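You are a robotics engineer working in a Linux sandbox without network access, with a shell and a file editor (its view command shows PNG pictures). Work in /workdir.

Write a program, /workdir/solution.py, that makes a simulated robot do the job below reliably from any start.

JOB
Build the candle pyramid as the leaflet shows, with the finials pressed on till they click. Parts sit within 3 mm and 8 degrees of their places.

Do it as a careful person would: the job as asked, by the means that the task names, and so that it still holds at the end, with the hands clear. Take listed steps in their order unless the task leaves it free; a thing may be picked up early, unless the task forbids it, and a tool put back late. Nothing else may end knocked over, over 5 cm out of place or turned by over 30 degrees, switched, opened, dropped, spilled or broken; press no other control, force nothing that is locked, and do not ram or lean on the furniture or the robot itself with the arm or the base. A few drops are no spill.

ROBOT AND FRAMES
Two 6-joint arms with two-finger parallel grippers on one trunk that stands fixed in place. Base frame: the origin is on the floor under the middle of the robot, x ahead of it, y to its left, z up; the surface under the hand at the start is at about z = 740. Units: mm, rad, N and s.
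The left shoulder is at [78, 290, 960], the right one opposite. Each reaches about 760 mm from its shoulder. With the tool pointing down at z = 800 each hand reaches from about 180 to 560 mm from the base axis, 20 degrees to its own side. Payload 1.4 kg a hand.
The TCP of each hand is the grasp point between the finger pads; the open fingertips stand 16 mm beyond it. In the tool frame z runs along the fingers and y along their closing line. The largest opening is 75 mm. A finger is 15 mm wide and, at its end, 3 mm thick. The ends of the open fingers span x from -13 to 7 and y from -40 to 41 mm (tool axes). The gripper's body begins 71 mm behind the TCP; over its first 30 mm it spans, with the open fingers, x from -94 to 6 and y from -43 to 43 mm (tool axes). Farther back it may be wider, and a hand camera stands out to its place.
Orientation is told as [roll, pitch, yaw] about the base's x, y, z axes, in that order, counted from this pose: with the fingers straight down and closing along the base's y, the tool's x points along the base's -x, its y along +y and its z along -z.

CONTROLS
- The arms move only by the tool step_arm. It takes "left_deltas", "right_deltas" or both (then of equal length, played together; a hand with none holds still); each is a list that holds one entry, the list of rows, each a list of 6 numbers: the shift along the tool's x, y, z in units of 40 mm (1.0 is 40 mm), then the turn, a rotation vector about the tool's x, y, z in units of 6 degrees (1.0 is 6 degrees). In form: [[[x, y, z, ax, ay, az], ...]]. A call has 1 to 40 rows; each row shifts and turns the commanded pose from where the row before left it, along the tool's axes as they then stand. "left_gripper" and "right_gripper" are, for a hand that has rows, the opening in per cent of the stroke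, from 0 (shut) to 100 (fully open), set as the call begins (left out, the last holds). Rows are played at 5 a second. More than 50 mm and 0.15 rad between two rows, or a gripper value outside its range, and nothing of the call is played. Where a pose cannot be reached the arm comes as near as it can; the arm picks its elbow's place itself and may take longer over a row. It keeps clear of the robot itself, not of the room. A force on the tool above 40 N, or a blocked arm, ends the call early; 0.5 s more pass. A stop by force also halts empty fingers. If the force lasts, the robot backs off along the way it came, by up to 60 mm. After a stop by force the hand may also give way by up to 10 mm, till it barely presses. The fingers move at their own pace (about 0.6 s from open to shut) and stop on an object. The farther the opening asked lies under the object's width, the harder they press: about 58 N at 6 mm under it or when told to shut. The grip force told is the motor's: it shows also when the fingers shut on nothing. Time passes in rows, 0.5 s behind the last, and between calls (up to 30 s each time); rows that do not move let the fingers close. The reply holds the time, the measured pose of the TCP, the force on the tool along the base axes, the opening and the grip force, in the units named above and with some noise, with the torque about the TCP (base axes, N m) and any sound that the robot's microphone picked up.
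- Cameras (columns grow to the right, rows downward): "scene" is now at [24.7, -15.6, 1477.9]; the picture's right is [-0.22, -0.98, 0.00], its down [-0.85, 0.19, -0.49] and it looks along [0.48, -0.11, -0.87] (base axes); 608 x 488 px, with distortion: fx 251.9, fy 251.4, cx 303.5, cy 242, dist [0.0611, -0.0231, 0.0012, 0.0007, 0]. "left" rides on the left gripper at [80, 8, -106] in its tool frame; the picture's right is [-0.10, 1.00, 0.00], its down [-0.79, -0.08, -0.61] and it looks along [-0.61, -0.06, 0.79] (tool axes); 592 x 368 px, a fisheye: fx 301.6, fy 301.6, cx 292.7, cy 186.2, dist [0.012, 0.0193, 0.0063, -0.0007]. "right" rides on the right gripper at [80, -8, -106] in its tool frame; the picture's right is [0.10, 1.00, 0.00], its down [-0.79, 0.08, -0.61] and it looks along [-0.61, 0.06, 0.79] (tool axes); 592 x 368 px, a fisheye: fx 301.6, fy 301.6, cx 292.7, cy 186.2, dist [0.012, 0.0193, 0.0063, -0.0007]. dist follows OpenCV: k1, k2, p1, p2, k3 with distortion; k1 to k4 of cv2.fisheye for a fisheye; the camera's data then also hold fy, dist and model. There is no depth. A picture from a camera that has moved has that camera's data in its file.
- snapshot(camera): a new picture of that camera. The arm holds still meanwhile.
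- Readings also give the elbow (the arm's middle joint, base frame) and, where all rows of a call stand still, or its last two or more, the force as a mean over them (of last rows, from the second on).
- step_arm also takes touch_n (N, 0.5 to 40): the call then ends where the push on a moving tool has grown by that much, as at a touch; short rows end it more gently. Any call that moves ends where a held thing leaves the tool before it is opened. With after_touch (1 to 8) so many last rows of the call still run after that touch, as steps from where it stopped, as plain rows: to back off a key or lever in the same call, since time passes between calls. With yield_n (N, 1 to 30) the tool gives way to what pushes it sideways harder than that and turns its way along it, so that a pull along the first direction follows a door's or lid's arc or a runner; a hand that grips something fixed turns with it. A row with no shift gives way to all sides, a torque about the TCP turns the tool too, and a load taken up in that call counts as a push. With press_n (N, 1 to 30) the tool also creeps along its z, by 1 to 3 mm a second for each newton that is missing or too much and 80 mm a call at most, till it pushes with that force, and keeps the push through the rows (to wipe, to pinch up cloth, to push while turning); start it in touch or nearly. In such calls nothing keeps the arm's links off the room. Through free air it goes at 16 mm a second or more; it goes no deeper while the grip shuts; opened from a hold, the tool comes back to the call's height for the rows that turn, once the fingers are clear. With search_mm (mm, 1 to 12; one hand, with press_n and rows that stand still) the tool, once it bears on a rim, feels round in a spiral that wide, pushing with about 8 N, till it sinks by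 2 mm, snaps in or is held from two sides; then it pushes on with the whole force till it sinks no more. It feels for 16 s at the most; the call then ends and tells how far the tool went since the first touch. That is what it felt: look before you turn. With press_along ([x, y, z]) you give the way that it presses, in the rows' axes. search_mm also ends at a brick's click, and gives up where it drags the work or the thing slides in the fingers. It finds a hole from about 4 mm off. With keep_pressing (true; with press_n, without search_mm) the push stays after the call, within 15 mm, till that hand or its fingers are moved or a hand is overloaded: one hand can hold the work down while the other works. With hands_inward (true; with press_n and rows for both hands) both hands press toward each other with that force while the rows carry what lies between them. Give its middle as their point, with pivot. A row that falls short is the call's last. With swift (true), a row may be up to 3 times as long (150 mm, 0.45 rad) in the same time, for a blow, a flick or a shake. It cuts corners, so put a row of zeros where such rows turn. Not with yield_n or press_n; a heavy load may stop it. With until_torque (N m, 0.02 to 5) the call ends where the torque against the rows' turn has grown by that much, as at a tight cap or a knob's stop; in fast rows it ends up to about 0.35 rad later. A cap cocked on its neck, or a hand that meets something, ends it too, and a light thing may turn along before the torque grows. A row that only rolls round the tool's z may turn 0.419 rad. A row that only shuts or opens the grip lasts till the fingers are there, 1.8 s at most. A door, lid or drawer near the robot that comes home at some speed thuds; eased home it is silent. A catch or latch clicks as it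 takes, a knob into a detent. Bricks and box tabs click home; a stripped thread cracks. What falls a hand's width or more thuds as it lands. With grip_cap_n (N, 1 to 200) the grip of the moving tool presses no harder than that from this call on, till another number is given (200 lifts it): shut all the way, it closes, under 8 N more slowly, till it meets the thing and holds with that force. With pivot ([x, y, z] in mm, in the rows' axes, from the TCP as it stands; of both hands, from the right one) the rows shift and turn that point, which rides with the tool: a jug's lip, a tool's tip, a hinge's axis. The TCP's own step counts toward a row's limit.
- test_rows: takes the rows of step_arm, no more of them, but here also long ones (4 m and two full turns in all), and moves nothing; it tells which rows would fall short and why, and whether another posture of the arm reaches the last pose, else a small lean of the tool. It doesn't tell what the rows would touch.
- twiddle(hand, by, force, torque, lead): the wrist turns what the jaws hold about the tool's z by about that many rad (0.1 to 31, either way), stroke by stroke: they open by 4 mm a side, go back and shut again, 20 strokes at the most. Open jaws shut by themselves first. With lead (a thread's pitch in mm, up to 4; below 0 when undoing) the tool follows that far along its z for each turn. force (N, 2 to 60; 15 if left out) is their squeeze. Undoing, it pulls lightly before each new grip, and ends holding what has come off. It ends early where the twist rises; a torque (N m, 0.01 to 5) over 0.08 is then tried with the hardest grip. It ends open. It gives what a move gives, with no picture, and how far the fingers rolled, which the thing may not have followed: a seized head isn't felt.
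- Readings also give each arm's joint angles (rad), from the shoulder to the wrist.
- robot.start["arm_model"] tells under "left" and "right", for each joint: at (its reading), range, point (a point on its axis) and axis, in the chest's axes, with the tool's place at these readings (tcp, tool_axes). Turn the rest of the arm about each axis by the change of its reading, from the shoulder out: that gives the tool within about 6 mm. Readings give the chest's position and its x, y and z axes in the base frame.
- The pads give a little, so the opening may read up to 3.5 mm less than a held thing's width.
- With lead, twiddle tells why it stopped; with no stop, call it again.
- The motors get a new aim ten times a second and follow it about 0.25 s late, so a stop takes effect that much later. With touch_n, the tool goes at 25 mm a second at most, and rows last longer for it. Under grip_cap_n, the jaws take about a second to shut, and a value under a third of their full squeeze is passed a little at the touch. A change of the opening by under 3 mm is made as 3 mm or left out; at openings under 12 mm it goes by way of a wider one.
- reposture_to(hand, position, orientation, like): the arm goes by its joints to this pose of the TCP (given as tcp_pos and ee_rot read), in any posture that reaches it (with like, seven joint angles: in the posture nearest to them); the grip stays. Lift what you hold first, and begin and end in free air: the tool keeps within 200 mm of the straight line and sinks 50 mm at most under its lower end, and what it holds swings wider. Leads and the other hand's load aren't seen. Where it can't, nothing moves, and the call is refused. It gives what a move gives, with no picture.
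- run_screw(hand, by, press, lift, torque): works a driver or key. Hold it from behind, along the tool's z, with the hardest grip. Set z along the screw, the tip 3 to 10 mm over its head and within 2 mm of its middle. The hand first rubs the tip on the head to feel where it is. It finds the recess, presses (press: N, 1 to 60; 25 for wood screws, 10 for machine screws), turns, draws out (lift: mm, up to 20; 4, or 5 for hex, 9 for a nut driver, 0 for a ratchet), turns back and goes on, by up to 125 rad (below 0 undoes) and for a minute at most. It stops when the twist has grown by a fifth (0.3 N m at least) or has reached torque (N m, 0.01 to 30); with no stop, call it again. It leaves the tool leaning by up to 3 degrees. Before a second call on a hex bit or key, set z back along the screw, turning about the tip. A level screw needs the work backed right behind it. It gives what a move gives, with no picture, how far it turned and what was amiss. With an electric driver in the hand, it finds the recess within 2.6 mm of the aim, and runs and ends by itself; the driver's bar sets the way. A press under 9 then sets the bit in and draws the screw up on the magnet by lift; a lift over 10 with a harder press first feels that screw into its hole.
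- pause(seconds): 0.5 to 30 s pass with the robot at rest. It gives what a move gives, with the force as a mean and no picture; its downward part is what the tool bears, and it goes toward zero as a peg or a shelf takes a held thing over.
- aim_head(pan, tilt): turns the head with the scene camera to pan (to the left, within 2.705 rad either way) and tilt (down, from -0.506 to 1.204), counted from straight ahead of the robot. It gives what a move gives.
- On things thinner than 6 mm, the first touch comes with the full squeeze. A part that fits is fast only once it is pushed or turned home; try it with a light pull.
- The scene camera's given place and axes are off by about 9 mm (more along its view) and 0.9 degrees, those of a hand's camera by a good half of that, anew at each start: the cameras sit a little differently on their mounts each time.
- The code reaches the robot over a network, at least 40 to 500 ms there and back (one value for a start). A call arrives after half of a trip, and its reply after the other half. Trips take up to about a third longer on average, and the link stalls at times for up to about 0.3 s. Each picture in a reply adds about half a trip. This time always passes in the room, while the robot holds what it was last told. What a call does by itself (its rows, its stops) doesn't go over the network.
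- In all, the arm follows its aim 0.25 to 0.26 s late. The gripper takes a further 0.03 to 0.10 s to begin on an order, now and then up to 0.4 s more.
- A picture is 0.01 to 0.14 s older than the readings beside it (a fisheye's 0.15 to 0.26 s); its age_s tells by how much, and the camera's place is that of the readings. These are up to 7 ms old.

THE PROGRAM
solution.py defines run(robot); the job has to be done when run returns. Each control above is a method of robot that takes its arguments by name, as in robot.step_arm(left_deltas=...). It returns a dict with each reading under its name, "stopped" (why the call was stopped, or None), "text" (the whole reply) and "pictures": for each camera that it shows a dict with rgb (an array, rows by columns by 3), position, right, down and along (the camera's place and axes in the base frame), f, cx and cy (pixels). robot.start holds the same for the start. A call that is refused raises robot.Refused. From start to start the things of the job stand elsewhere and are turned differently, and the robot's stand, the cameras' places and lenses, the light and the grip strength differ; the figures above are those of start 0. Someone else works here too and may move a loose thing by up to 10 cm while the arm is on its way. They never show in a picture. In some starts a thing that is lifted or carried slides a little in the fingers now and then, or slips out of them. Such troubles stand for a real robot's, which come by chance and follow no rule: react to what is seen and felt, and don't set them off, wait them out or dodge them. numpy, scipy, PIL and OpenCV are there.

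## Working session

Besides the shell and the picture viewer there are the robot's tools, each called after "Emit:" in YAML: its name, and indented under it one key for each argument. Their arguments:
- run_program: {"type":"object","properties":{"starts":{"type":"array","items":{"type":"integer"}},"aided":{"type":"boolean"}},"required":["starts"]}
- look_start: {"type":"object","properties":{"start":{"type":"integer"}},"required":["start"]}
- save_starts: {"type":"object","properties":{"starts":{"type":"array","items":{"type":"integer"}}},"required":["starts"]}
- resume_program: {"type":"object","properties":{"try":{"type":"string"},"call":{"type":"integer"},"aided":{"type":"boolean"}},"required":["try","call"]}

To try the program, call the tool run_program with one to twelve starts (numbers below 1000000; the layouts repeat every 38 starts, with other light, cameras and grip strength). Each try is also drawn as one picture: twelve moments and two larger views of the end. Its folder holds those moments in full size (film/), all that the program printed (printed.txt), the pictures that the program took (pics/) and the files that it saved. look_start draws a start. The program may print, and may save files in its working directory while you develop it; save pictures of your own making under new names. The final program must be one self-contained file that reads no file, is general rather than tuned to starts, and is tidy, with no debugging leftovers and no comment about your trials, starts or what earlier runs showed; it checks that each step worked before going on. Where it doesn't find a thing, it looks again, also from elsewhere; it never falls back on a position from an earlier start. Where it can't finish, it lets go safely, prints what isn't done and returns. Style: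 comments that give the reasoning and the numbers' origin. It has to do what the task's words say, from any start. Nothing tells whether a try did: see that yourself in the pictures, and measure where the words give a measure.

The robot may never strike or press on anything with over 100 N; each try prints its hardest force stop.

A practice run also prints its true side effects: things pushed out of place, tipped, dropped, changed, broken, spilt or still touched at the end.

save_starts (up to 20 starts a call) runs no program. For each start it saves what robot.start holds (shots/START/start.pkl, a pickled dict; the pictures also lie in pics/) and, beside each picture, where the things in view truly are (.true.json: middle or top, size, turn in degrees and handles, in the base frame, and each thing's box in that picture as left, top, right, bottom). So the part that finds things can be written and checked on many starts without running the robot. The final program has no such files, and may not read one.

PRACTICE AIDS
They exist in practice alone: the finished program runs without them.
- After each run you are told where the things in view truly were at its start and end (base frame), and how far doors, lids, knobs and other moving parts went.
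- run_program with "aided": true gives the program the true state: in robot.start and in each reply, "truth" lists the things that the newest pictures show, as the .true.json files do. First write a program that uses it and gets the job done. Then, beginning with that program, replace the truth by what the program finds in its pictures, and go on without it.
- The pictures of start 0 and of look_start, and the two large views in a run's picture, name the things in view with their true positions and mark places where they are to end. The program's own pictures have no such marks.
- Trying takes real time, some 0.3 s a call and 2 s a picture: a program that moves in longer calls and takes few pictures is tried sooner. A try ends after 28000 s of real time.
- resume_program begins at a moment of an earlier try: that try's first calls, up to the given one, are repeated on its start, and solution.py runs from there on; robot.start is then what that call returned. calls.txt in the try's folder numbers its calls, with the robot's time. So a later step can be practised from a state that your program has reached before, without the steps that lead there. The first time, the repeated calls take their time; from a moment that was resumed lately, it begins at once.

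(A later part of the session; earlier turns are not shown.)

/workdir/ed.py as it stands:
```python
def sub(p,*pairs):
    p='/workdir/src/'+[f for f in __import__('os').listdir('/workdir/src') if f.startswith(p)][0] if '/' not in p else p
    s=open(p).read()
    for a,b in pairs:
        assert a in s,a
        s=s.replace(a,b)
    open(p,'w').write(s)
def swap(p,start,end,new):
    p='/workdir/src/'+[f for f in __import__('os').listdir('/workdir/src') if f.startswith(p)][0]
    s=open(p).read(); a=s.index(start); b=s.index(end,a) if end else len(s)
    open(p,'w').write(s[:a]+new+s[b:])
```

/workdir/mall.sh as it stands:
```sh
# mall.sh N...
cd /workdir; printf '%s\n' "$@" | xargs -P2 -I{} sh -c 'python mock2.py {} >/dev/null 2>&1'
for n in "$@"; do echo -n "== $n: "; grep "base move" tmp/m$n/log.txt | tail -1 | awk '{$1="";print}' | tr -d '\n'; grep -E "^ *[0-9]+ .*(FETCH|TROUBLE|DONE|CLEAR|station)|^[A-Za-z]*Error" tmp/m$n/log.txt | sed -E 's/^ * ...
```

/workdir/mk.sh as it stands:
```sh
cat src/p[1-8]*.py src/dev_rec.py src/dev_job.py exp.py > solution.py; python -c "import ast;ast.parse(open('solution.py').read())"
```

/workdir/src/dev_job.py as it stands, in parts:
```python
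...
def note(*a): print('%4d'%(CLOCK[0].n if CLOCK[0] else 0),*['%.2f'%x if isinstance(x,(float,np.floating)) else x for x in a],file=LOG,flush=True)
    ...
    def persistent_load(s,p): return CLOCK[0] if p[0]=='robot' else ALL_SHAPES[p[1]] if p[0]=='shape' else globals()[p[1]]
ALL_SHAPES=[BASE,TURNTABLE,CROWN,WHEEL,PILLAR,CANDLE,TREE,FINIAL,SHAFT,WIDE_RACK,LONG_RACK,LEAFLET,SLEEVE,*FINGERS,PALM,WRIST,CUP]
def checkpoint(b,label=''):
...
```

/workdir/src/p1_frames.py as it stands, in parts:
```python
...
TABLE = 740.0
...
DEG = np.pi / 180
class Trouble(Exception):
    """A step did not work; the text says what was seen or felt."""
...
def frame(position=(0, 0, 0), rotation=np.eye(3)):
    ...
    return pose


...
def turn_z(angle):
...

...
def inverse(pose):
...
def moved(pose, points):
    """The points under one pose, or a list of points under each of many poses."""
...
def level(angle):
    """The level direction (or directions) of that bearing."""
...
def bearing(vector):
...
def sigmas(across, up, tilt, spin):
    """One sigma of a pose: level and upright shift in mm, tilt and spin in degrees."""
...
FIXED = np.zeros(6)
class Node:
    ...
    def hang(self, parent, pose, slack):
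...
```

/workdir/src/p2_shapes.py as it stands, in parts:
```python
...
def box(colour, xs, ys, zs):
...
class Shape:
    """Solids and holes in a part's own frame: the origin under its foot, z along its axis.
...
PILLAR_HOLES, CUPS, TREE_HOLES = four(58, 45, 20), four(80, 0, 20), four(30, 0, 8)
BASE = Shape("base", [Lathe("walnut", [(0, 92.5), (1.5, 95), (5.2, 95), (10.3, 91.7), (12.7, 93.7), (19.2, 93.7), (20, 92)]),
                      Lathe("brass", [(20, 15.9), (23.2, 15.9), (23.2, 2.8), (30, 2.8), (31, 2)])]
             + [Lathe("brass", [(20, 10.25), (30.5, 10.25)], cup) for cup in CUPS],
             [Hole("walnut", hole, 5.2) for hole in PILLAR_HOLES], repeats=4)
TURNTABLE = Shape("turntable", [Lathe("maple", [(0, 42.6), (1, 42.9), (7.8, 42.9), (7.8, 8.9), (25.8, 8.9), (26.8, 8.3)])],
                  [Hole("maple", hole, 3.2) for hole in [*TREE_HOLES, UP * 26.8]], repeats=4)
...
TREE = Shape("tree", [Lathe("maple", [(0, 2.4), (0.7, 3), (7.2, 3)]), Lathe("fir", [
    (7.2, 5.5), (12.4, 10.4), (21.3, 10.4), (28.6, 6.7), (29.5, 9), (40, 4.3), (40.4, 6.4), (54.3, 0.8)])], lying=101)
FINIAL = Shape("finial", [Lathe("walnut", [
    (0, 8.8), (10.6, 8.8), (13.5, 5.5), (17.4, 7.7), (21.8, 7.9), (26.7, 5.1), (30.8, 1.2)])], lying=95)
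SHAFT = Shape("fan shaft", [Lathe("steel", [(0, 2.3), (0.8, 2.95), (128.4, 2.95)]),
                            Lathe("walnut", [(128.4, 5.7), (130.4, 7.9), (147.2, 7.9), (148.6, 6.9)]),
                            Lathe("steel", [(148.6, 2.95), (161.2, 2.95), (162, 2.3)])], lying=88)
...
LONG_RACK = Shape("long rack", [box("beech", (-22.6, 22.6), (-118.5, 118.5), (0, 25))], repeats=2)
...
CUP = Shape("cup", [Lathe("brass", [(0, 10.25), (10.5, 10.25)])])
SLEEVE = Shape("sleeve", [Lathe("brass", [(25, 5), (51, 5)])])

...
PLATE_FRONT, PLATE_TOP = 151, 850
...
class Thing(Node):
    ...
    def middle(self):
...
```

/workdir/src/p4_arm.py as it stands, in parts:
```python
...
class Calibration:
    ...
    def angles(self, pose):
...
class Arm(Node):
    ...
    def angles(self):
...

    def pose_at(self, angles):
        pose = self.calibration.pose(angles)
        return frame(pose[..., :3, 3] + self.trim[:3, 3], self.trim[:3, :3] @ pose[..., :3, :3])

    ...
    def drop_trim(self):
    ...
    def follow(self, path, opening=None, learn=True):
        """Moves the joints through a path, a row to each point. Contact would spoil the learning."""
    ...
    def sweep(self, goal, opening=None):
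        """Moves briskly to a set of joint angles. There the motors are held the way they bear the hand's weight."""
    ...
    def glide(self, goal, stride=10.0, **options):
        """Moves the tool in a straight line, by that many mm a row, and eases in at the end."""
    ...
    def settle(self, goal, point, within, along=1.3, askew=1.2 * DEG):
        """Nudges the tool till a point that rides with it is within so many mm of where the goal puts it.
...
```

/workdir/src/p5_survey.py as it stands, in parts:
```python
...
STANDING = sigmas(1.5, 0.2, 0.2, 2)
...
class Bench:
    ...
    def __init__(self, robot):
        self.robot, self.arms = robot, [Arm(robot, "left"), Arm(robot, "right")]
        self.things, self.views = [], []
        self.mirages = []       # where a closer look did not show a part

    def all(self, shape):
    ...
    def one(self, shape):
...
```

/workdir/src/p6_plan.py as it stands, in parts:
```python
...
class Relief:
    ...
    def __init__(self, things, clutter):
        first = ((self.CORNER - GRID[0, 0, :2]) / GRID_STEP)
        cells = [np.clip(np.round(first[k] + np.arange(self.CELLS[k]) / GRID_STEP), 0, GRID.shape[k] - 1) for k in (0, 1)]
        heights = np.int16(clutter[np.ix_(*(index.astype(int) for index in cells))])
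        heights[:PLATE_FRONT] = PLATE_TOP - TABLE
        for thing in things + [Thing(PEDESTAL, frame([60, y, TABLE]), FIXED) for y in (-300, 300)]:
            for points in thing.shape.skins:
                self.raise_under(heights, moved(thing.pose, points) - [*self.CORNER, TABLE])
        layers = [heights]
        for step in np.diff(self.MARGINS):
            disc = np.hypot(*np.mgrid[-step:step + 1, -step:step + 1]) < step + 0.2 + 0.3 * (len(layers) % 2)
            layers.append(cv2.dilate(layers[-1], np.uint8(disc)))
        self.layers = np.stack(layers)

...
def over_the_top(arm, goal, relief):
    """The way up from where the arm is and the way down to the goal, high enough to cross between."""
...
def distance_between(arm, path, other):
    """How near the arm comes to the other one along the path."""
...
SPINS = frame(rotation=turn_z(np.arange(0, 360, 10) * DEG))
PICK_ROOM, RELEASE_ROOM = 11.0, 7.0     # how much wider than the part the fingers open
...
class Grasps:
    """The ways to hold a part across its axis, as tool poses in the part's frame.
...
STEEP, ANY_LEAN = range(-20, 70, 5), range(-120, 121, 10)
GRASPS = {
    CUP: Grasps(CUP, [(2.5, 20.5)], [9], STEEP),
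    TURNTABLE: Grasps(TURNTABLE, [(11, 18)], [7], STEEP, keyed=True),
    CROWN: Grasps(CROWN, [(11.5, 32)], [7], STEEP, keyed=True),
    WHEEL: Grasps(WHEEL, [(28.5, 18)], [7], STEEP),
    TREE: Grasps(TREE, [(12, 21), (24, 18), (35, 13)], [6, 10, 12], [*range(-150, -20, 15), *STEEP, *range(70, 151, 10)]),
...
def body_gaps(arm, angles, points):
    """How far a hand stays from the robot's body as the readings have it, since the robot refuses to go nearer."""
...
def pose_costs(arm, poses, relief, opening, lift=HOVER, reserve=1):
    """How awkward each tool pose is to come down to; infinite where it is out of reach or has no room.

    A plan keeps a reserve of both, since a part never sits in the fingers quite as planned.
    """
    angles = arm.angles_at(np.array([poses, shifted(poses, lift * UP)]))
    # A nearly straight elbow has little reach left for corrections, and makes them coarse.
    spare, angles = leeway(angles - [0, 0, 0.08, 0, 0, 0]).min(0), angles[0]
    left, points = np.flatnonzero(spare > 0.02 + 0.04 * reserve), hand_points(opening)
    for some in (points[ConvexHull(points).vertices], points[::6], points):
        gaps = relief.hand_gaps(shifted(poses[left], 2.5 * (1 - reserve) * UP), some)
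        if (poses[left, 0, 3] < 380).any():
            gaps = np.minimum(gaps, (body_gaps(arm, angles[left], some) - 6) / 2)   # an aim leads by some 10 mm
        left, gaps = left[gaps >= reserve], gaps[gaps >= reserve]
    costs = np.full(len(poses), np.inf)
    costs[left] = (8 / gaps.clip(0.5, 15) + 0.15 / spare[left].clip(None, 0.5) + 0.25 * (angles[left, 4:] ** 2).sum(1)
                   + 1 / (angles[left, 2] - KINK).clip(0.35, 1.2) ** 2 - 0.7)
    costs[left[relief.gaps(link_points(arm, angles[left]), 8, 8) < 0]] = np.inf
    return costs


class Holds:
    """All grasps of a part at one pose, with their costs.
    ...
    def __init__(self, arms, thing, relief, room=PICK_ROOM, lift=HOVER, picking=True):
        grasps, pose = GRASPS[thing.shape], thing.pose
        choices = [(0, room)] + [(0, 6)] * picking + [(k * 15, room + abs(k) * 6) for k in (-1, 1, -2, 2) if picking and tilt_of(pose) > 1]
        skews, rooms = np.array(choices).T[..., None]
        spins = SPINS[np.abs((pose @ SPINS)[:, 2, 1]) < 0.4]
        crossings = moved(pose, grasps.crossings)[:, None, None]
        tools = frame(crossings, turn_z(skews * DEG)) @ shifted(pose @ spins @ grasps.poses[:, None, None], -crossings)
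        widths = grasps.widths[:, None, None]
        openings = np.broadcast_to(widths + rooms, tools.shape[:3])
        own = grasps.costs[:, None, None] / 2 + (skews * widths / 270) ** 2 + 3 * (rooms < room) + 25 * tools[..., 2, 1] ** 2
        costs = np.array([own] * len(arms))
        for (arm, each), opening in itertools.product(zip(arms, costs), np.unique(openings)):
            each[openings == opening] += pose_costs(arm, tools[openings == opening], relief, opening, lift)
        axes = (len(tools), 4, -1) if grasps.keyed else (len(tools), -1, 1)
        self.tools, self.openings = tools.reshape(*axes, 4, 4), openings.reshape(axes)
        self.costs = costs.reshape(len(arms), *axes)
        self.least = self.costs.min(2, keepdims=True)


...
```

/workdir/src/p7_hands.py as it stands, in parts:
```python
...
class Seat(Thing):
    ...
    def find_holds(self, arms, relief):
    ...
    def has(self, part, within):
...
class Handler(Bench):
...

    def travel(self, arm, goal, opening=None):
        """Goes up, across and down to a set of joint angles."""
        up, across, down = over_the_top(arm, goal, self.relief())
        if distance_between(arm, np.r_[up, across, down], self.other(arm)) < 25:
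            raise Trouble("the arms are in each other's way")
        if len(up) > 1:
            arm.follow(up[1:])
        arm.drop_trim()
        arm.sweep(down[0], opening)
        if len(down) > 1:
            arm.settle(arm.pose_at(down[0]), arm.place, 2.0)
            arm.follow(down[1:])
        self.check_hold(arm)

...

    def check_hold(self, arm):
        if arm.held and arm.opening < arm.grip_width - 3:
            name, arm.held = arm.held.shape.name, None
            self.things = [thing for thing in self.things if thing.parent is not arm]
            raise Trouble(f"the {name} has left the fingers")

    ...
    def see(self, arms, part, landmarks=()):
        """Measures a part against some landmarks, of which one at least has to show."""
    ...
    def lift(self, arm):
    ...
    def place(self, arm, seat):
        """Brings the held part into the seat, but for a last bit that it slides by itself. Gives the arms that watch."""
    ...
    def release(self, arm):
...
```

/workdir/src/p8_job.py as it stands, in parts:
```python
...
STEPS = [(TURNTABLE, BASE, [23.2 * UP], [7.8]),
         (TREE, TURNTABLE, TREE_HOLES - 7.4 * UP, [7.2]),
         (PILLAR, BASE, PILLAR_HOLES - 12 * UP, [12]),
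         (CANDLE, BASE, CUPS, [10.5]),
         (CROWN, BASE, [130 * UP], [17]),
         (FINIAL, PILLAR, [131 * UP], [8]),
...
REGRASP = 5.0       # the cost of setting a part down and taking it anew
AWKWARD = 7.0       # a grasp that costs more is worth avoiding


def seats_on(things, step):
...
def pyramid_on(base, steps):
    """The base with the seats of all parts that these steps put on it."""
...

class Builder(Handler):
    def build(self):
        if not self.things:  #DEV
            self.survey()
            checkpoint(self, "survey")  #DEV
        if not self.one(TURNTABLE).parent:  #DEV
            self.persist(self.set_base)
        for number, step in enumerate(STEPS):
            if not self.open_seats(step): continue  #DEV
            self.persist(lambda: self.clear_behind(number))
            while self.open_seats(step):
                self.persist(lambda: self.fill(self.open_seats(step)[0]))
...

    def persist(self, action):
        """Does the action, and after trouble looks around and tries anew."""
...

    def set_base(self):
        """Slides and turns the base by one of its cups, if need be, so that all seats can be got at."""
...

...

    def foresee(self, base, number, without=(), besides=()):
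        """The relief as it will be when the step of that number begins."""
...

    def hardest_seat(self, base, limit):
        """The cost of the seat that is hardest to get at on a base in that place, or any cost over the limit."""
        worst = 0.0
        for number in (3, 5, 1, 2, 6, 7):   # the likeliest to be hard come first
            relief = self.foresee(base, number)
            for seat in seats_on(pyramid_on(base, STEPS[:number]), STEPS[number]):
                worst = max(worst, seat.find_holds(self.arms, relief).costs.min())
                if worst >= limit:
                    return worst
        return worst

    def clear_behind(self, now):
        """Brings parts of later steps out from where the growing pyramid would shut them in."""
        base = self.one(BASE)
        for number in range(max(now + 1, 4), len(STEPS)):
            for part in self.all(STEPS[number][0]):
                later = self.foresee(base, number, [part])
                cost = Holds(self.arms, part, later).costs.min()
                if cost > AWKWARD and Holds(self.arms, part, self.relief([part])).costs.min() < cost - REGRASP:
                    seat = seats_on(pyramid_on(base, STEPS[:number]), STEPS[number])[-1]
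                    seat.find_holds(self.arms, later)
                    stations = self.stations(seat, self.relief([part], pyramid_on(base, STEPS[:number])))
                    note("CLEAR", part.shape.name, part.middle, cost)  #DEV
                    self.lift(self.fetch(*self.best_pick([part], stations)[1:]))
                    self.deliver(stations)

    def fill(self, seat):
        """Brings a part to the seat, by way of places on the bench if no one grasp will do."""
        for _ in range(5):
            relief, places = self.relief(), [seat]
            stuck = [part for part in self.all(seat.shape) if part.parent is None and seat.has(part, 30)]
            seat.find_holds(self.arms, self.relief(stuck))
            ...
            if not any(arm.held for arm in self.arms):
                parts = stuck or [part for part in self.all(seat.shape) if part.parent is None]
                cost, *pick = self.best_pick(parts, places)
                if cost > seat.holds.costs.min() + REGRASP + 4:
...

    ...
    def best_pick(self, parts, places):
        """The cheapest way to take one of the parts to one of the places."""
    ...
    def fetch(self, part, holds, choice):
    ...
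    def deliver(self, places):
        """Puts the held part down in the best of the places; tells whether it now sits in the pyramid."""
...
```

```bash
cd /workdir && cat > tmp/e7.py <<'EOF'
import sys; sys.path.insert(0,'/workdir')
from ed import *
sub('p2',("SLEEVE = Shape(","BAR = Shape(\"bar\", [box(\"beech\", (-15, 15), (-22.6, 22.6), (0, 25))], repeats=2)\nSLEEVE = Shape("))
sub('p6',("    TURNTABLE: Grasps(","    BAR: Grasps(BAR, [(8, 45)], [9], STEEP),\n    TURNTABLE: Grasps("),
("        spins = SPINS[np.abs((pose @ SPINS)[:, 2, 1]) < 0.4]\n","        spins = SPINS[::18] if thing.shape is BAR else SPINS[np.abs((pose @ SPINS)[:, 2, 1]) < 0.4]\n"),
("heights[:PLATE_FRONT] =","heights[:PLATE_FRONT - 6] ="),("(body_gaps(arm, angles[left], some) - 6) / 2)   # an aim leads by some 10 mm","(body_gaps(arm, angles[left], some) - 5) / 2)   # aims lead by 5 to 10 mm"))
sub('dev_job',("WRIST,CUP]","WRIST,CUP,BAR]"))
swap('p7','    def travel(','    def check_hold','''    def way(self, arm, goal):
        """The way up, across and down to a set of joint angles, and how near it comes to the other arm."""
        way = over_the_top(arm, goal, self.relief())
        return way, distance_between(arm, np.vstack(way), self.other(arm))

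    def travel(self, arm, goal, opening=None):
        (up, across, down), distance = self.way(arm, goal)
        if distance < 12:
            raise Trouble("the arms are in each other's way")
        if len(up) > 1:
            arm.follow(up[1:])
        arm.drop_trim()
        arm.sweep(down[0], opening)
        if len(down) > 1:
            arm.settle(arm.pose_at(down[0]), arm.place, 2.0)
            arm.follow(down[1:])
        self.check_hold(arm)

    def park(self, arm):
        """Parks the arm, after the other one if that has the freer way."""
        other = self.other(arm)
        if not arm.is_parked():
            distance = self.way(arm, arm.parked)[1]
            if distance < 30 and not other.is_parked() and self.way(other, other.parked)[1] > distance:
                self.travel(other, other.parked)
            self.travel(arm, arm.parked)

''')
sub('p4',("    def pose_at(self, angles):","    def is_parked(self):\n        return np.abs(self.angles - self.parked).max() < 0.1\n\n    def pose_at(self, angles):"))
swap('p8','    def set_base(','    def foresee','''    def loose(self, shape):
        return [part for part in self.all(shape) if part.parent is None]

    def pick_cost(self, part, relief):
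        return Holds(self.arms, part, relief).costs.min()

    def set_base(self):
        """Slides and turns the base by one of its cups, if need be, so that all seats and all parts can be got at."""
        base = self.one(BASE)
        shifts = [np.zeros(3)] + [length * level(way * DEG) for length in (20, 40, 80) for way in (90, 135, 180, 225, 270)]

        def cost(way, limit):
            there, total = Thing(BASE, way @ base.pose, FIXED), 0.0
            for part in sorted(self.loose(FINIAL) + self.loose(TREE), key=lambda part: -part.middle[0]):
                if total < limit and np.linalg.norm(part.middle - there.middle) < 230:
                    total += np.clip(self.pick_cost(part, self.relief([base, part], [there])) - AWKWARD, 0, 2 * HOPELESS)
            return total + self.hardest_seat(there, limit - total)

        for _ in range(5):  # the cup turns a little in the grip, and a part may have to come out in between
            slid = self.slide([base], [Thing(CUP, frame(cup), FIXED, base) for cup in CUPS], shifts, range(-42, 43, 14), cost)
            if not (self.clear_behind(0) or slid):
                return

    def shift_rack(self, part):
        """Makes room for a part by sliding the long rack, by less than what would count as out of place."""
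        for rack in self.all(LONG_RACK):
            group = [rack] + [thing for thing in self.all(SHAFT) + self.all(SLEEVE)
                              if LONG_RACK.distance(moved(inverse(rack.pose), thing.place[None]))[0] < 1]
            home = self.homes.setdefault(rack, rack.place)
            shifts = [home - rack.place + length * level(way * DEG) for length in (25, 40) for way in range(0, 360, 45)]
            self.slide(group, [Thing(BAR, frame([0, y, 0], turn_z(90 * DEG)), FIXED, rack) for y in (-30, 0, 30)], shifts, [0],
                       lambda way, limit: self.pick_cost(part, self.relief([part, *group], carried(group, way))))

    def slide(self, group, handles, shifts, spins, cost):
        """Drags a thing, with what stands in it, by the move that lowers the cost most for the least effort, if one does."""
        thing, width = group[0], GRASPS[handles[0].shape].widths[0]
        others, whole = self.relief(group), self.relief()
        holds = [Holds(self.arms, handle, whole, picking=False) for handle in handles]
        tools = np.array([each.tools for each in holds]).reshape(-1, 4, 4)
        moves = [(1 + np.linalg.norm(shift) / 70 + (spin / 35) ** 2, shift, spin * DEG) for shift in shifts for spin in spins]
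        least, best = cost(np.eye(4), np.inf), None
        for effort, shift, spin in sorted(moves, key=lambda move: move[0]):
            shares = np.linspace(0, 1, 5)
            ways = frame(thing.place + shares[:, None] * shift, turn_z(shares * spin)) @ frame(-thing.place)
            gaps = others.gaps(moved(ways @ thing.pose, thing.shape.skin), below=-1.0)
            if effort + 1.5 > least or gaps.min() < min(gaps[0], 11):
                continue
            total = effort + cost(ways[-1], least - effort)
            if total < least:
                drags = np.stack([each.costs for each in holds], 1).reshape(2, -1)
                for (arm, each), way in itertools.product(zip(self.arms, drags), ways[2::2]):
                    each[each < np.inf] += pose_costs(arm, way @ tools[each < np.inf], others, width + PICK_ROOM)
                if drags.min() < np.inf:
                    which, grasp = np.unravel_index(drags.argmin(), drags.shape)
                    least, best = total, (ways[-1], self.arms[which], tools[grasp])
                    note("  base move", thing.shape.name, shift, spin / DEG, total - effort, drags.min())  #DEV
        if best:
            way, arm, tool = best
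            self.grasp(arm, thing, tool, width + PICK_ROOM, width)
            before = thing.pose
            local = inverse(arm.pose) @ before
            arm.glide(way @ arm.pose, 5.0, learn=False)
            pose = arm.pose @ local
            way = frame([*pose[:2, 3], TABLE], turn_z(bearing(pose[:3, 0]))) @ inverse(before)
            for each in group:
                each.hang(None, way @ each.pose, sigmas(6, 0.2, 0.2, 5) if each is thing else STANDING)
            self.release(arm)
            self.see([arm], thing)
            thing.hang(None, thing.pose, STANDING)
            note("  base now", thing.place, bearing(thing.pose[:3, 0]) / DEG)  #DEV
        return bool(best)

''')
swap('p8','    def hardest_seat(','    def fill','''    def hardest_seat(self, base, limit):
        """The cost of the seat that is hardest to get at on a base in that place, or any cost over the limit."""
        worst = 0.0
        for number in (3, 5, 1, 2, 6, 7):   # the likeliest to be hard come first
            if worst < min(limit, HOPELESS):
                relief = self.foresee(base, number)
                for seat in seats_on(pyramid_on(base, STEPS[:number]), STEPS[number]):
                    if worst < min(limit, HOPELESS):
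                        worst = max(worst, seat.find_holds(self.arms, relief).costs.min())
        return min(worst, HOPELESS)

    def clear_behind(self, now):
        """Brings parts of later steps out from where the growing pyramid would shut them in; tells whether there were any."""
        base, cleared = self.one(BASE), False
        for number, step in list(enumerate(STEPS))[now + 1:]:
            for part in self.loose(step[0]):
                cost = self.pick_cost(part, self.foresee(base, number + 1, self.all(step[0])))
                if cost > AWKWARD and self.pick_cost(part, self.relief([part])) < cost - REGRASP:
                    seat = seats_on(pyramid_on(base, STEPS[:number]), step)[-1]
                    seat.find_holds(self.arms, self.foresee(base, number))
                    stations = self.stations(seat, self.relief([part], pyramid_on(base, STEPS[:number + 1])))
                    note("CLEAR", part.shape.name, part.middle, cost)  #DEV
                    self.lift(self.fetch(*self.best_pick([part], stations)[1:]))
                    self.deliver(stations)
                    cleared = True
        return cleared

''')
sub('p8',("""            self.persist(lambda: self.clear_behind(number))
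""","""            if number:
                self.persist(lambda: self.clear_behind(number))
"""),
("AWKWARD = 7.0       # a grasp that costs more is worth avoiding\n","AWKWARD = 7.0       # a grasp that costs more is worth avoiding\nHOPELESS = 25.0     # what it counts to have no grasp at all\n"),
("class Builder(","def carried(things, way):\n    return [Thing(thing.shape, way @ thing.pose, FIXED) for thing in things]\n\n\nclass Builder("),
("[part for part in self.all(seat.shape) if part.parent is None and seat.has(part, 30)]","[part for part in self.loose(seat.shape) if seat.has(part, 30)]"),
("""                parts = stuck or [part for part in self.all(seat.shape) if part.parent is None]
""","""                parts = stuck or self.loose(seat.shape)
                if parts and all(self.pick_cost(part, self.relief([part])) > 2 * AWKWARD for part in parts):
                    self.shift_rack(parts[0])
                    relief = self.relief()
"""))
sub('p5',("        self.mirages = [] ","        self.homes = {}         # where a thing stood before it was slid aside\n        self.mirages = [] "))
EOF
python tmp/e7.py; bash mk.sh; time bash mall.sh 3 1 2 11 13 16 22 18 5 28
```

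```text
== 3: CLEAR finial [304.45 -41.39 748.45] inf S ValueError: operands could not be broadcast together with shapes (2,18,4,18) (2,18,1,9)  cpu=2
== 1:  base move base [0. 0. 0.] 42.00 2.01 4.22ValueError: operands could not be broadcast together with shapes (2,18,4,18) (2,18,1,9)  cpu=2
== 2:  base move base [0. 0. 0.] -42.00 53.76 4.35ValueError: operands could not be broadcast together with shapes (2,18,4,18) (2,18,1,9)  cpu=2
== 11:  base move base [-28.28 -28.28 0. ] 42.00 52.11 4.69ValueError: operands could not be broadcast together with shapes (2,18,4,18) (2,18,1,9)  cpu=3
== 13:  base move base [-28.28 -28.28 0. ] 28.00 3.39 4.18ValueError: operands could not be broadcast together with shapes (2,18,4,18) (2,18,1,9)  cpu=3
== 16:  base move base [-20. 0. 0.] -28.00 2.27 4.15ValueError: operands could not be broadcast together with shapes (2,18,4,18) (2,18,1,9)  cpu=3
== 22: ValueError: operands could not be broadcast together with shapes (2,18,4,18) (2,18,1,9)  cpu=3
== 18: ValueError: operands could not be broadcast together with shapes (2,18,4,18) (2,18,1,9)  cpu=3
== 5: CLEAR finial [571.08 57.8 748.43] inf S ValueError: operands could not be broadcast together with shapes (2,18,4,18) (2,18,1,9)  cpu=3
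== 28:  base move base [-28.28 -28.28 0. ] 28.00 2.25 4.16ValueError: operands could not be broadcast together with shapes (2,18,4,18) (2,18,1,9)  cpu=3
real	4m45.819s
user	7m55.425s
sys	0m21.625s
```

```bash
cd /workdir && wc -l src/*.py && cat src/p1*.py src/p2*.py
```

```text
    37 src/dev_job.py
    16 src/dev_rec.py
   160 src/p1_frames.py
   259 src/p2_shapes.py
   333 src/p3_vision.py
   302 src/p4_arm.py
   229 src/p5_survey.py
   229 src/p6_plan.py
   274 src/p7_hands.py
   291 src/p8_job.py
  2130 total
"""Builds the candle pyramid in the order of its leaflet.

The arms are soft and their readings are off by degrees, while the fits leave about a
millimetre. So the program first calibrates each arm on the pyramid's base, keeps a model
of every part, and lines each part up with its seat by fitting both outlines in the
pictures of the hands. Lengths are in mm and angles in rad, unless a name says degrees.
"""
import itertools

import cv2
import numpy as np
from scipy import ndimage
from scipy.optimize import least_squares
from scipy.spatial import ConvexHull, cKDTree
from scipy.spatial.transform import Rotation

TABLE = 740.0
UP = np.array([0.0, 0.0, 1.0])
DEG = np.pi / 180


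class Trouble(Exception):
    """A step did not work; the text says what was seen or felt."""


# ---------------------------------------------------------------- frames

# Most of these take one pose or a whole array of them.

def frame(position=(0, 0, 0), rotation=np.eye(3)):
    pose = np.zeros(np.broadcast_shapes(np.shape(position)[:-1], rotation.shape[:-2]) + (4, 4))
    pose[..., :3, :3], pose[..., :3, 3], pose[..., 3, 3] = rotation, position, 1
    return pose


def turn(vector):
    return cv2.Rodrigues(np.array(vector, float))[0]


def turn_in_plane(i, j, angle):
    rotation = np.zeros(np.shape(angle) + (3, 3)) + np.eye(3)
    rotation[..., i, i] = rotation[..., j, j] = np.cos(angle)
    rotation[..., j, i], rotation[..., i, j] = np.sin(angle), -np.sin(angle)
    return rotation


def turn_x(angle):
    return turn_in_plane(1, 2, angle)


def turn_y(angle):
    return turn_in_plane(2, 0, angle)


def turn_z(angle):
    return turn_in_plane(0, 1, angle)


def turn_vector(rotation):
    return Rotation.from_matrix(rotation).as_rotvec()


def turn_between(a, b):
    """The shortest turn that takes direction a to direction b."""
    axis = np.cross(a, b)
    sine = np.linalg.norm(axis)
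    return turn(axis / (sine + 1e-12) * np.arctan2(sine, a @ b))


def twist(vector):
    return frame(vector[:3], turn(vector[3:]))


def twist_of(pose):
    return np.concatenate([pose[..., :3, 3], turn_vector(pose[..., :3, :3])], -1)


def inverse(pose):
    back = pose[..., :3, :3].swapaxes(-1, -2)
    return frame(-(back @ pose[..., :3, 3:])[..., 0], back)


def moved(pose, points):
    """The points under one pose, or a list of points under each of many poses."""
    shift = pose[:3, 3] if pose.ndim == 2 else pose[..., None, :3, 3]
    return points @ pose[..., :3, :3].swapaxes(-1, -2) + shift


def shifted(pose, shift):
    return frame(pose[..., :3, 3] + shift, pose[..., :3, :3])


def adjoint(pose):
    """Takes a small twist from a pose's own axes to those that the pose is given in."""
    rotation = pose[:3, :3]
    return np.block([[rotation, np.cross(pose[:3, 3], rotation.T).T], [np.zeros((3, 3)), rotation]])


def unit(vectors):
    return vectors / (np.linalg.norm(vectors, axis=-1, keepdims=True) + 1e-12)


def level(angle):
    """The level direction (or directions) of that bearing."""
    return np.stack([np.cos(angle), np.sin(angle), 0 * angle], -1)


def bearing(vector):
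    return np.arctan2(vector[..., 1], vector[..., 0])


def wrapped(angle, period=2 * np.pi):
    return (angle + period / 2) % period - period / 2


def tilt_of(pose):
    return np.arccos(np.clip(pose[2, 2], -1, 1))


def attitude(heading, lean):
    """Tool axes with a level closing line and the fingers leaning toward the heading."""
    return turn_z(heading) @ turn_y(-lean) @ np.diag([-1.0, 1.0, -1.0])


def sigmas(across, up, tilt, spin):
    """One sigma of a pose: level and upright shift in mm, tilt and spin in degrees."""
    return np.array([across, across, up, tilt * DEG, tilt * DEG, spin * DEG])


FIXED = np.zeros(6)


class Node:
    """A pose within its parent's, with the slack (one sigma, parent's axes) that a look may take up."""

    def __init__(self, local, slack, parent=None):
        self.local, self.slack, self.parent = local, np.array(slack, float), parent

    @property
    def pose(self):
        return self.local if self.parent is None else self.parent.pose @ self.local

    @property
    def place(self):
        return self.pose[:3, 3].copy()

    def chain(self):
        return [self] + (self.parent.chain() if self.parent else [])

    def hang(self, parent, pose, slack):
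        self.parent, self.slack = parent, np.array(slack, float)
        self.local = pose if parent is None else inverse(parent.pose) @ pose

    def adjust(self, step):
        self.local = frame(self.local[:3, 3] + step[:3], turn(step[3:]) @ self.local[:3, :3])

    def slack_frame(self):
        return frame(self.place, self.parent.pose[:3, :3] if self.parent else np.eye(3))


# ---------------------------------------------------------------- shapes

# Each colour as log(red / green), log(blue / green) and log(brightness), counted from the
# bench's green, then the spread of each. They were sampled on the parts in pictures.
COLOURS = {
    "bench": (0.00, 0.00, -0.15, 0.05, 0.06, 0.55),
    "maple": (0.24, -0.08, 0.40, 0.05, 0.06, 0.40),
    "beech": (0.32, -0.14, 0.30, 0.05, 0.06, 0.40),
    "cherry": (0.59, -0.19, 0.00, 0.10, 0.08, 0.40),
    "walnut": (0.34, -0.04, -0.30, 0.08, 0.06, 0.35),
    "red": (1.05, 0.00, -0.25, 0.20, 0.12, 0.45),
    "fir": (-0.24, -0.28, -0.25, 0.12, 0.10, 0.45),
    "brass": (0.40, -0.48, -0.15, 0.09, 0.18, 0.50),
    "steel": (0.19, 0.02, -0.05, 0.05, 0.07, 0.50),
    "hand": (0.17, 0.08, -0.50, 0.07, 0.07, 0.50),
    "paper": (0.19, 0.07, 0.80, 0.04, 0.06, 0.30),
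    "grey": (0.12, 0.16, 0.10, 0.04, 0.05, 0.30),
}
COLOUR_NAMES = list(COLOURS)


class Lathe:
    """A turned solid, upright at (x, y), from its profile of (height, radius) pairs."""

    def __init__(self, colour, profile, at=(0, 0)):
        self.colour, self.at = colour, np.array([at[0], at[1], 0.0])
        closed = np.array([(profile[0][0], 0)] + profile + [(profile[-1][0], 0)], float)
        self.z, self.r = closed.T
        self.rise, self.flare = np.diff(self.z), np.diff(self.r)
        self.walls = np.flatnonzero(self.rise > 0)

    def outline(self, eye, spacing):
        """Points of the outline as seen from the eye, with tangents and outward directions."""
        eye = eye - self.at
        normals = unit(np.c_[self.rise, -self.flare])
        for i in self.walls:
            # Rays graze a cone where cos(angle from the eye) = its radius at eye level / distance.
            cosine = (self.r[i] + self.flare[i] / self.rise[i] * (eye[2] - self.z[i])) / np.hypot(*eye[:2])
            count = round(np.hypot(self.rise[i], self.flare[i]) / spacing)
            if abs(cosine) < 1 and count:
                share = (np.arange(count)[:, None] + 0.5) / count
                for out in level(bearing(eye) + np.arccos(cosine) * np.array([-1, 1])):
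                    along = out * self.flare[i] + UP * self.rise[i]
                    yield self.at + out * self.r[i] + UP * self.z[i] + share * along, along, out
        for i in range(1, len(self.z) - 1):
            below, above = normals[i - 1], normals[i]
            if below[0] * above[1] - below[1] * above[0] > 0.05:
                out = ring_directions(self.r[i], spacing)
                points = out * self.r[i] + UP * self.z[i]
                sight = np.c_[((eye - points) * out).sum(1), eye[2] - points[:, 2]]
                rim = (sight @ below) * (sight @ above) < 0
                mean = below + above
                yield self.at + points[rim], np.cross(UP, out[rim]), out[rim] * mean[0] + UP * mean[1]

    def hides(self, points, eye, margin):
        """Which of the points lie behind or in the solid, grown by the margin."""
        i = self.walls
        start, ray = (points - self.at)[:, None], (eye - points)[:, None] + 1e-9
        pad = max(margin, -0.05)
        ends = np.stack([self.z[i] - pad - start[..., 2], self.z[i + 1] + pad - start[..., 2]]) / ray[..., 2]
        first, last = np.maximum(ends.min(0), 0), np.minimum(ends.max(0), 1)
        slope = self.flare[i] / self.rise[i]
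        radius, growth = self.r[i] + margin + slope * (start[..., 2] - self.z[i]), slope * ray[..., 2]
        a = (ray[..., :2] ** 2).sum(-1) - growth ** 2
        b = (start * ray)[..., :2].sum(-1) - radius * growth
        t = np.stack([first, last, np.clip(-b / (a + 1e-9), first, last)])
        widest = np.maximum(self.r[i], self.r[i + 1]) + margin
        off_axis = np.hypot(start[..., 0] + t * ray[..., 0], start[..., 1] + t * ray[..., 1])
        return ((off_axis < np.minimum(radius + t * growth, widest)).any(0) & (first < last)).any(1)

    def distance(self, points):
        x, y, z = (points - self.at).T
        out, up = np.hypot(x, y)[:, None] - self.r[:-1], z[:, None] - self.z[:-1]
        share = np.clip((out * self.flare + up * self.rise) / (self.flare ** 2 + self.rise ** 2), 0, 1)
        inside = np.hypot(x, y) < np.interp(z, self.z, self.r, 0, 0)
        return np.hypot(out - share * self.flare, up - share * self.rise).min(1) * (1 - 2 * inside)

    def skin(self, spacing):
        heights = np.unique(np.r_[self.z, np.arange(self.z[0], self.z[-1], spacing)])
        rings = list(zip(self.z, self.r)) + list(zip(heights, np.interp(heights, self.z, self.r)))
        rings += [(self.z[0], r) for r in np.arange(spacing, self.r[1], spacing)]
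        return self.at + np.vstack([ring_directions(r, spacing, 6) * r + UP * z for z, r in set(rings)])


def ring_directions(radius, spacing, fewest=14):
    count = int(np.clip(2 * np.pi * radius / spacing, fewest, 90))
    return level(np.arange(count) * 2 * np.pi / count)


class Block:
    """The convex solid around some corners. Each seam lists corners where it merges into another."""

    def __init__(self, colour, corners, seams=()):
        self.colour, self.corners = colour, np.array(corners, float)
        hull = ConvexHull(self.corners)
        self.normals, self.offsets, self.faces = hull.equations[:, :3], hull.equations[:, 3], hull.simplices
        edges = [(f, g, *np.delete(self.faces[f], k)) for (f, k), g in np.ndenumerate(hull.neighbors) if f < g]
        self.edges = np.array([edge for edge in edges if not any(set(edge[2:]) <= set(seam) for seam in seams)])

    def outline(self, eye, spacing):
        facing = self.normals @ eye + self.offsets > 0
        for f, g, a, b in self.edges[facing[self.edges[:, 0]] != facing[self.edges[:, 1]]]:
            along = self.corners[b] - self.corners[a]
            count = round(np.linalg.norm(along) / spacing / 2)
            share = (np.arange(count)[:, None] + 0.5) / max(count, 1)
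            yield self.corners[a] + share * along, along, self.normals[f] + self.normals[g]

    def hides(self, points, eye, margin):
        height = points @ self.normals.T + self.offsets - margin
        rate = (eye - points) @ self.normals.T + 1e-12
        first = np.where(rate < 0, -height / rate, 0).max(1).clip(0)
        return first < np.where(rate > 0, -height / rate, 1).min(1).clip(None, 1)

    def distance(self, points):
        return (points @ self.normals.T + self.offsets).max(1)

    def skin(self, spacing):
        points = []
        for a, b, c in self.corners[self.faces]:
            n = int(2 * max(np.linalg.norm([b - a, c - a], axis=1)) / spacing) + 1
            points += [a + (b - a) * i / n + (c - a) * j / n for i in range(n + 1) for j in range(n + 1 - i)]
        points = np.array(points)
        return np.r_[self.corners, points[np.unique(points // spacing, axis=0, return_index=True)[1]]]


def box(colour, xs, ys, zs):
    return Block(colour, list(itertools.product(xs, ys, zs)))


class Hole:
    """The mouth of a hole in a level face of the given colour."""

    def __init__(self, colour, centre, radius):
        self.colour, self.centre, self.radius = colour, np.array(centre, float), radius

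    def outline(self, eye, spacing):
        if unit(eye - self.centre)[2] > 0.25:
            out = ring_directions(self.radius, spacing)
            yield self.centre + out * self.radius, np.cross(UP, out), -out


class Shape:
    """Solids and holes in a part's own frame: the origin under its foot, z along its axis.

    It looks the same so many times (repeats) in a turn about z, or at any angle if that is 0.
    If it can lie on its side, lying is how many degrees its axis then is from upright.
    """

    def __init__(self, name, solids, holes=(), repeats=0, lying=0):
        self.name, self.solids, self.holes, self.repeats, self.lying = name, solids, list(holes), repeats, lying * DEG
        self.skins = [solid.skin(np.clip(np.ptp(solid.skin(30.0), axis=0).max() / 20, 2.5, 9)) for solid in solids]
        self.skin = np.vstack(self.skins)
        self.height = self.skin[:, 2].max()
        self.radius = np.hypot(*self.skin[:, :2].T).max()
        self.middle = (self.skin.min(0) + self.skin.max(0)) / 2
        self.reach = np.linalg.norm(self.skin - self.middle, axis=1).max()

    def outline(self, eye, spacing):
        """Rows of point, tangent, outward direction and the number of the colour inside."""
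        rows = [np.zeros((0, 10))]
        for piece in self.solids + self.holes:
            for vectors in piece.outline(eye, spacing):
                colour = np.full((len(vectors[0]), 1), COLOUR_NAMES.index(piece.colour))
                rows.append(np.hstack([*np.broadcast_arrays(*vectors), colour]))
        rows = np.vstack(rows)
        return rows[~self.hides(rows[:, :3], eye, -0.3)]

    def hides(self, points, eye, margin):
        return np.any([solid.hides(points, eye, margin) for solid in self.solids], axis=0)

    def distance(self, points):
        return np.min([solid.distance(points) for solid in self.solids], axis=0)

    def resting(self, tilt=0.0, height=0.0):
        """Its pose at that tilt on a level face, with its middle over the origin."""
        rotation = turn_y(tilt)
        return frame([-(rotation @ self.middle)[0], 0, height - (self.skin @ rotation[2]).min()], rotation)

    def rests(self):
        return [self.resting()] + [self.resting(self.lying)] * (self.lying > 0)


def four(radius, degrees, height=0.0):
    return level((degrees + 90 * np.arange(4)) * DEG) * radius + UP * height


def vane(angle):
    outline = [(17, 5.3), (71.4, 17.2), (84.8, 10.1)]
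    corners = np.array([(x, side * y, z) for x, y in outline for side in (-1, 1) for z in (-1, 1)])
    return Block("maple", moved(frame(UP * 14.2, turn_z(angle) @ turn_x(30 * DEG)), corners))


# The parts were measured by fitting these outlines to many close pictures, and with the gripper.
PILLAR_HOLES, CUPS, TREE_HOLES = four(58, 45, 20), four(80, 0, 20), four(30, 0, 8)
BASE = Shape("base", [Lathe("walnut", [(0, 92.5), (1.5, 95), (5.2, 95), (10.3, 91.7), (12.7, 93.7), (19.2, 93.7), (20, 92)]),
                      Lathe("brass", [(20, 15.9), (23.2, 15.9), (23.2, 2.8), (30, 2.8), (31, 2)])]
             + [Lathe("brass", [(20, 10.25), (30.5, 10.25)], cup) for cup in CUPS],
             [Hole("walnut", hole, 5.2) for hole in PILLAR_HOLES], repeats=4)
TURNTABLE = Shape("turntable", [Lathe("maple", [(0, 42.6), (1, 42.9), (7.8, 42.9), (7.8, 8.9), (25.8, 8.9), (26.8, 8.3)])],
                  [Hole("maple", hole, 3.2) for hole in [*TREE_HOLES, UP * 26.8]], repeats=4)
CROWN = Shape("crown", [Lathe("cherry", [(0, 65.1), (6.2, 70.1), (7, 70.1), (9, 68.6), (9, 15.8), (25, 15.8)])],
              [Hole("cherry", hole, 4.2) for hole in four(58, 45, 9)] + [Hole("cherry", UP * 25, 3.5)], repeats=4)
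WHEEL = Shape("vane wheel", [Lathe("cherry", [(0, 16.8), (22.8, 16.8), (26.8, 8.9), (42, 8.9), (46, 6.6)])]
              + [vane(45 * DEG * k) for k in range(8)], repeats=8)
PILLAR = Shape("pillar", [Lathe("maple", [
    (0, 4), (1, 5), (12, 5), (12, 9), (23.1, 9), (27.2, 6.6), (30.1, 8.1), (34.8, 6.4), (46, 8.7), (55.6, 9), (79, 7.2),
    (98.2, 5.9), (102.8, 8), (106.5, 5.8), (110.8, 9), (122, 9), (122, 4), (138, 4), (139, 3)])], lying=90)
CANDLE = Shape("candle", [Lathe("red", [(0, 6.3), (1, 6.95), (57.8, 6.95), (62.2, 4.7), (65.7, 1.1)])], lying=90)
TREE = Shape("tree", [Lathe("maple", [(0, 2.4), (0.7, 3), (7.2, 3)]), Lathe("fir", [
    (7.2, 5.5), (12.4, 10.4), (21.3, 10.4), (28.6, 6.7), (29.5, 9), (40, 4.3), (40.4, 6.4), (54.3, 0.8)])], lying=101)
FINIAL = Shape("finial", [Lathe("walnut", [
    (0, 8.8), (10.6, 8.8), (13.5, 5.5), (17.4, 7.7), (21.8, 7.9), (26.7, 5.1), (30.8, 1.2)])], lying=95)
SHAFT = Shape("fan shaft", [Lathe("steel", [(0, 2.3), (0.8, 2.95), (128.4, 2.95)]),
                            Lathe("walnut", [(128.4, 5.7), (130.4, 7.9), (147.2, 7.9), (148.6, 6.9)]),
                            Lathe("steel", [(148.6, 2.95), (161.2, 2.95), (162, 2.3)])], lying=88)
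WIDE_RACK = Shape("wide rack", [box("beech", (-50.5, 50.5), (-95.7, 95.7), (0, 25))], repeats=2)
LONG_RACK = Shape("long rack", [box("beech", (-22.6, 22.6), (-118.5, 118.5), (0, 25))], repeats=2)
LEAFLET = Shape("leaflet", [Block("paper", [(x + back, y, z) for x, z in ((0, 0), (111, 275)) for y in (-210, 210)
                                            for back in (0, 3)])], repeats=1)
CUP = Shape("cup", [Lathe("brass", [(0, 10.25), (10.5, 10.25)])])
BAR = Shape("bar", [box("beech", (-15, 15), (-22.6, 22.6), (0, 25))], repeats=2)
SLEEVE = Shape("sleeve", [Lathe("brass", [(25, 5), (51, 5)])])


def finger(side):
    """A finger with its pad at y = 0: cross-sections from its tip on, and the web behind them."""
    cuts = np.array([[(6.8, 0, 16), (6.8, 2.6, 16), (-4.2, 0, 16), (-4.2, 2.6, 16)],
                     [(6.7, 0.8, -10.6), (6.7, 7.5, -10.6), (-17.5, 0, 1.6), (-17.5, 7, 1.6)],
                     [(7, 1, -52.4), (7, 22.5, -47.1), (-48.5, 2.2, -32.7), (-48.5, 15, -32.7)],
                     [(7, 1, -70), (8.3, 25, -70), (-48, 1, -70), (-48, 25, -70)]]) * [1, side, 1]
    web = np.array([(-93, 3, -49), (-93, 14, -49), (-94, 3, -70), (-94, 25, -70)]) * [1, side, 1]
    return ([Block("hand", np.r_[cuts[k], cuts[k + 1]], [range(4 * (k > 0)), range(4, 8)]) for k in range(3)]
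            + [Block("hand", np.r_[cuts[2, 2:], cuts[3, 2:], web], [range(4)])])


FINGERS = [Shape("finger", finger(side)) for side in (-1, 1)]
PALM = Shape("palm", [box("hand", (-97, 9), (-48, 48), (-90, -61))])
# What a hand's own camera does not see: the gripper's end block and motor, the camera and its stalk.
WRIST = Shape("wrist", [box("hand", (-97, -72), (-30, 30), (-110, -90)), Lathe("hand", [(-200, 31), (-90, 31)], (-44, 0)),
                        box("hand", (74, 100), (-21, 21), (-131, -105)), box("hand", (-15, 74), (-16, 16), (-131, -115))])
# The robot's own plate, and the pedestal on it that an arm stands on.
PLATE_FRONT, PLATE_TOP = 151, 850
PEDESTAL = Shape("pedestal", [Lathe("hand", [(0, 62), (245, 62)])])


class Thing(Node):
    def __init__(self, shape, local, slack, parent=None):
        super().__init__(local, slack, parent)
        self.shape = shape

    @property
    def middle(self):
        return moved(self.pose, self.shape.middle)

    @property
    def top(self):
        return moved(self.pose, self.shape.skin)[:, 2].max()
```

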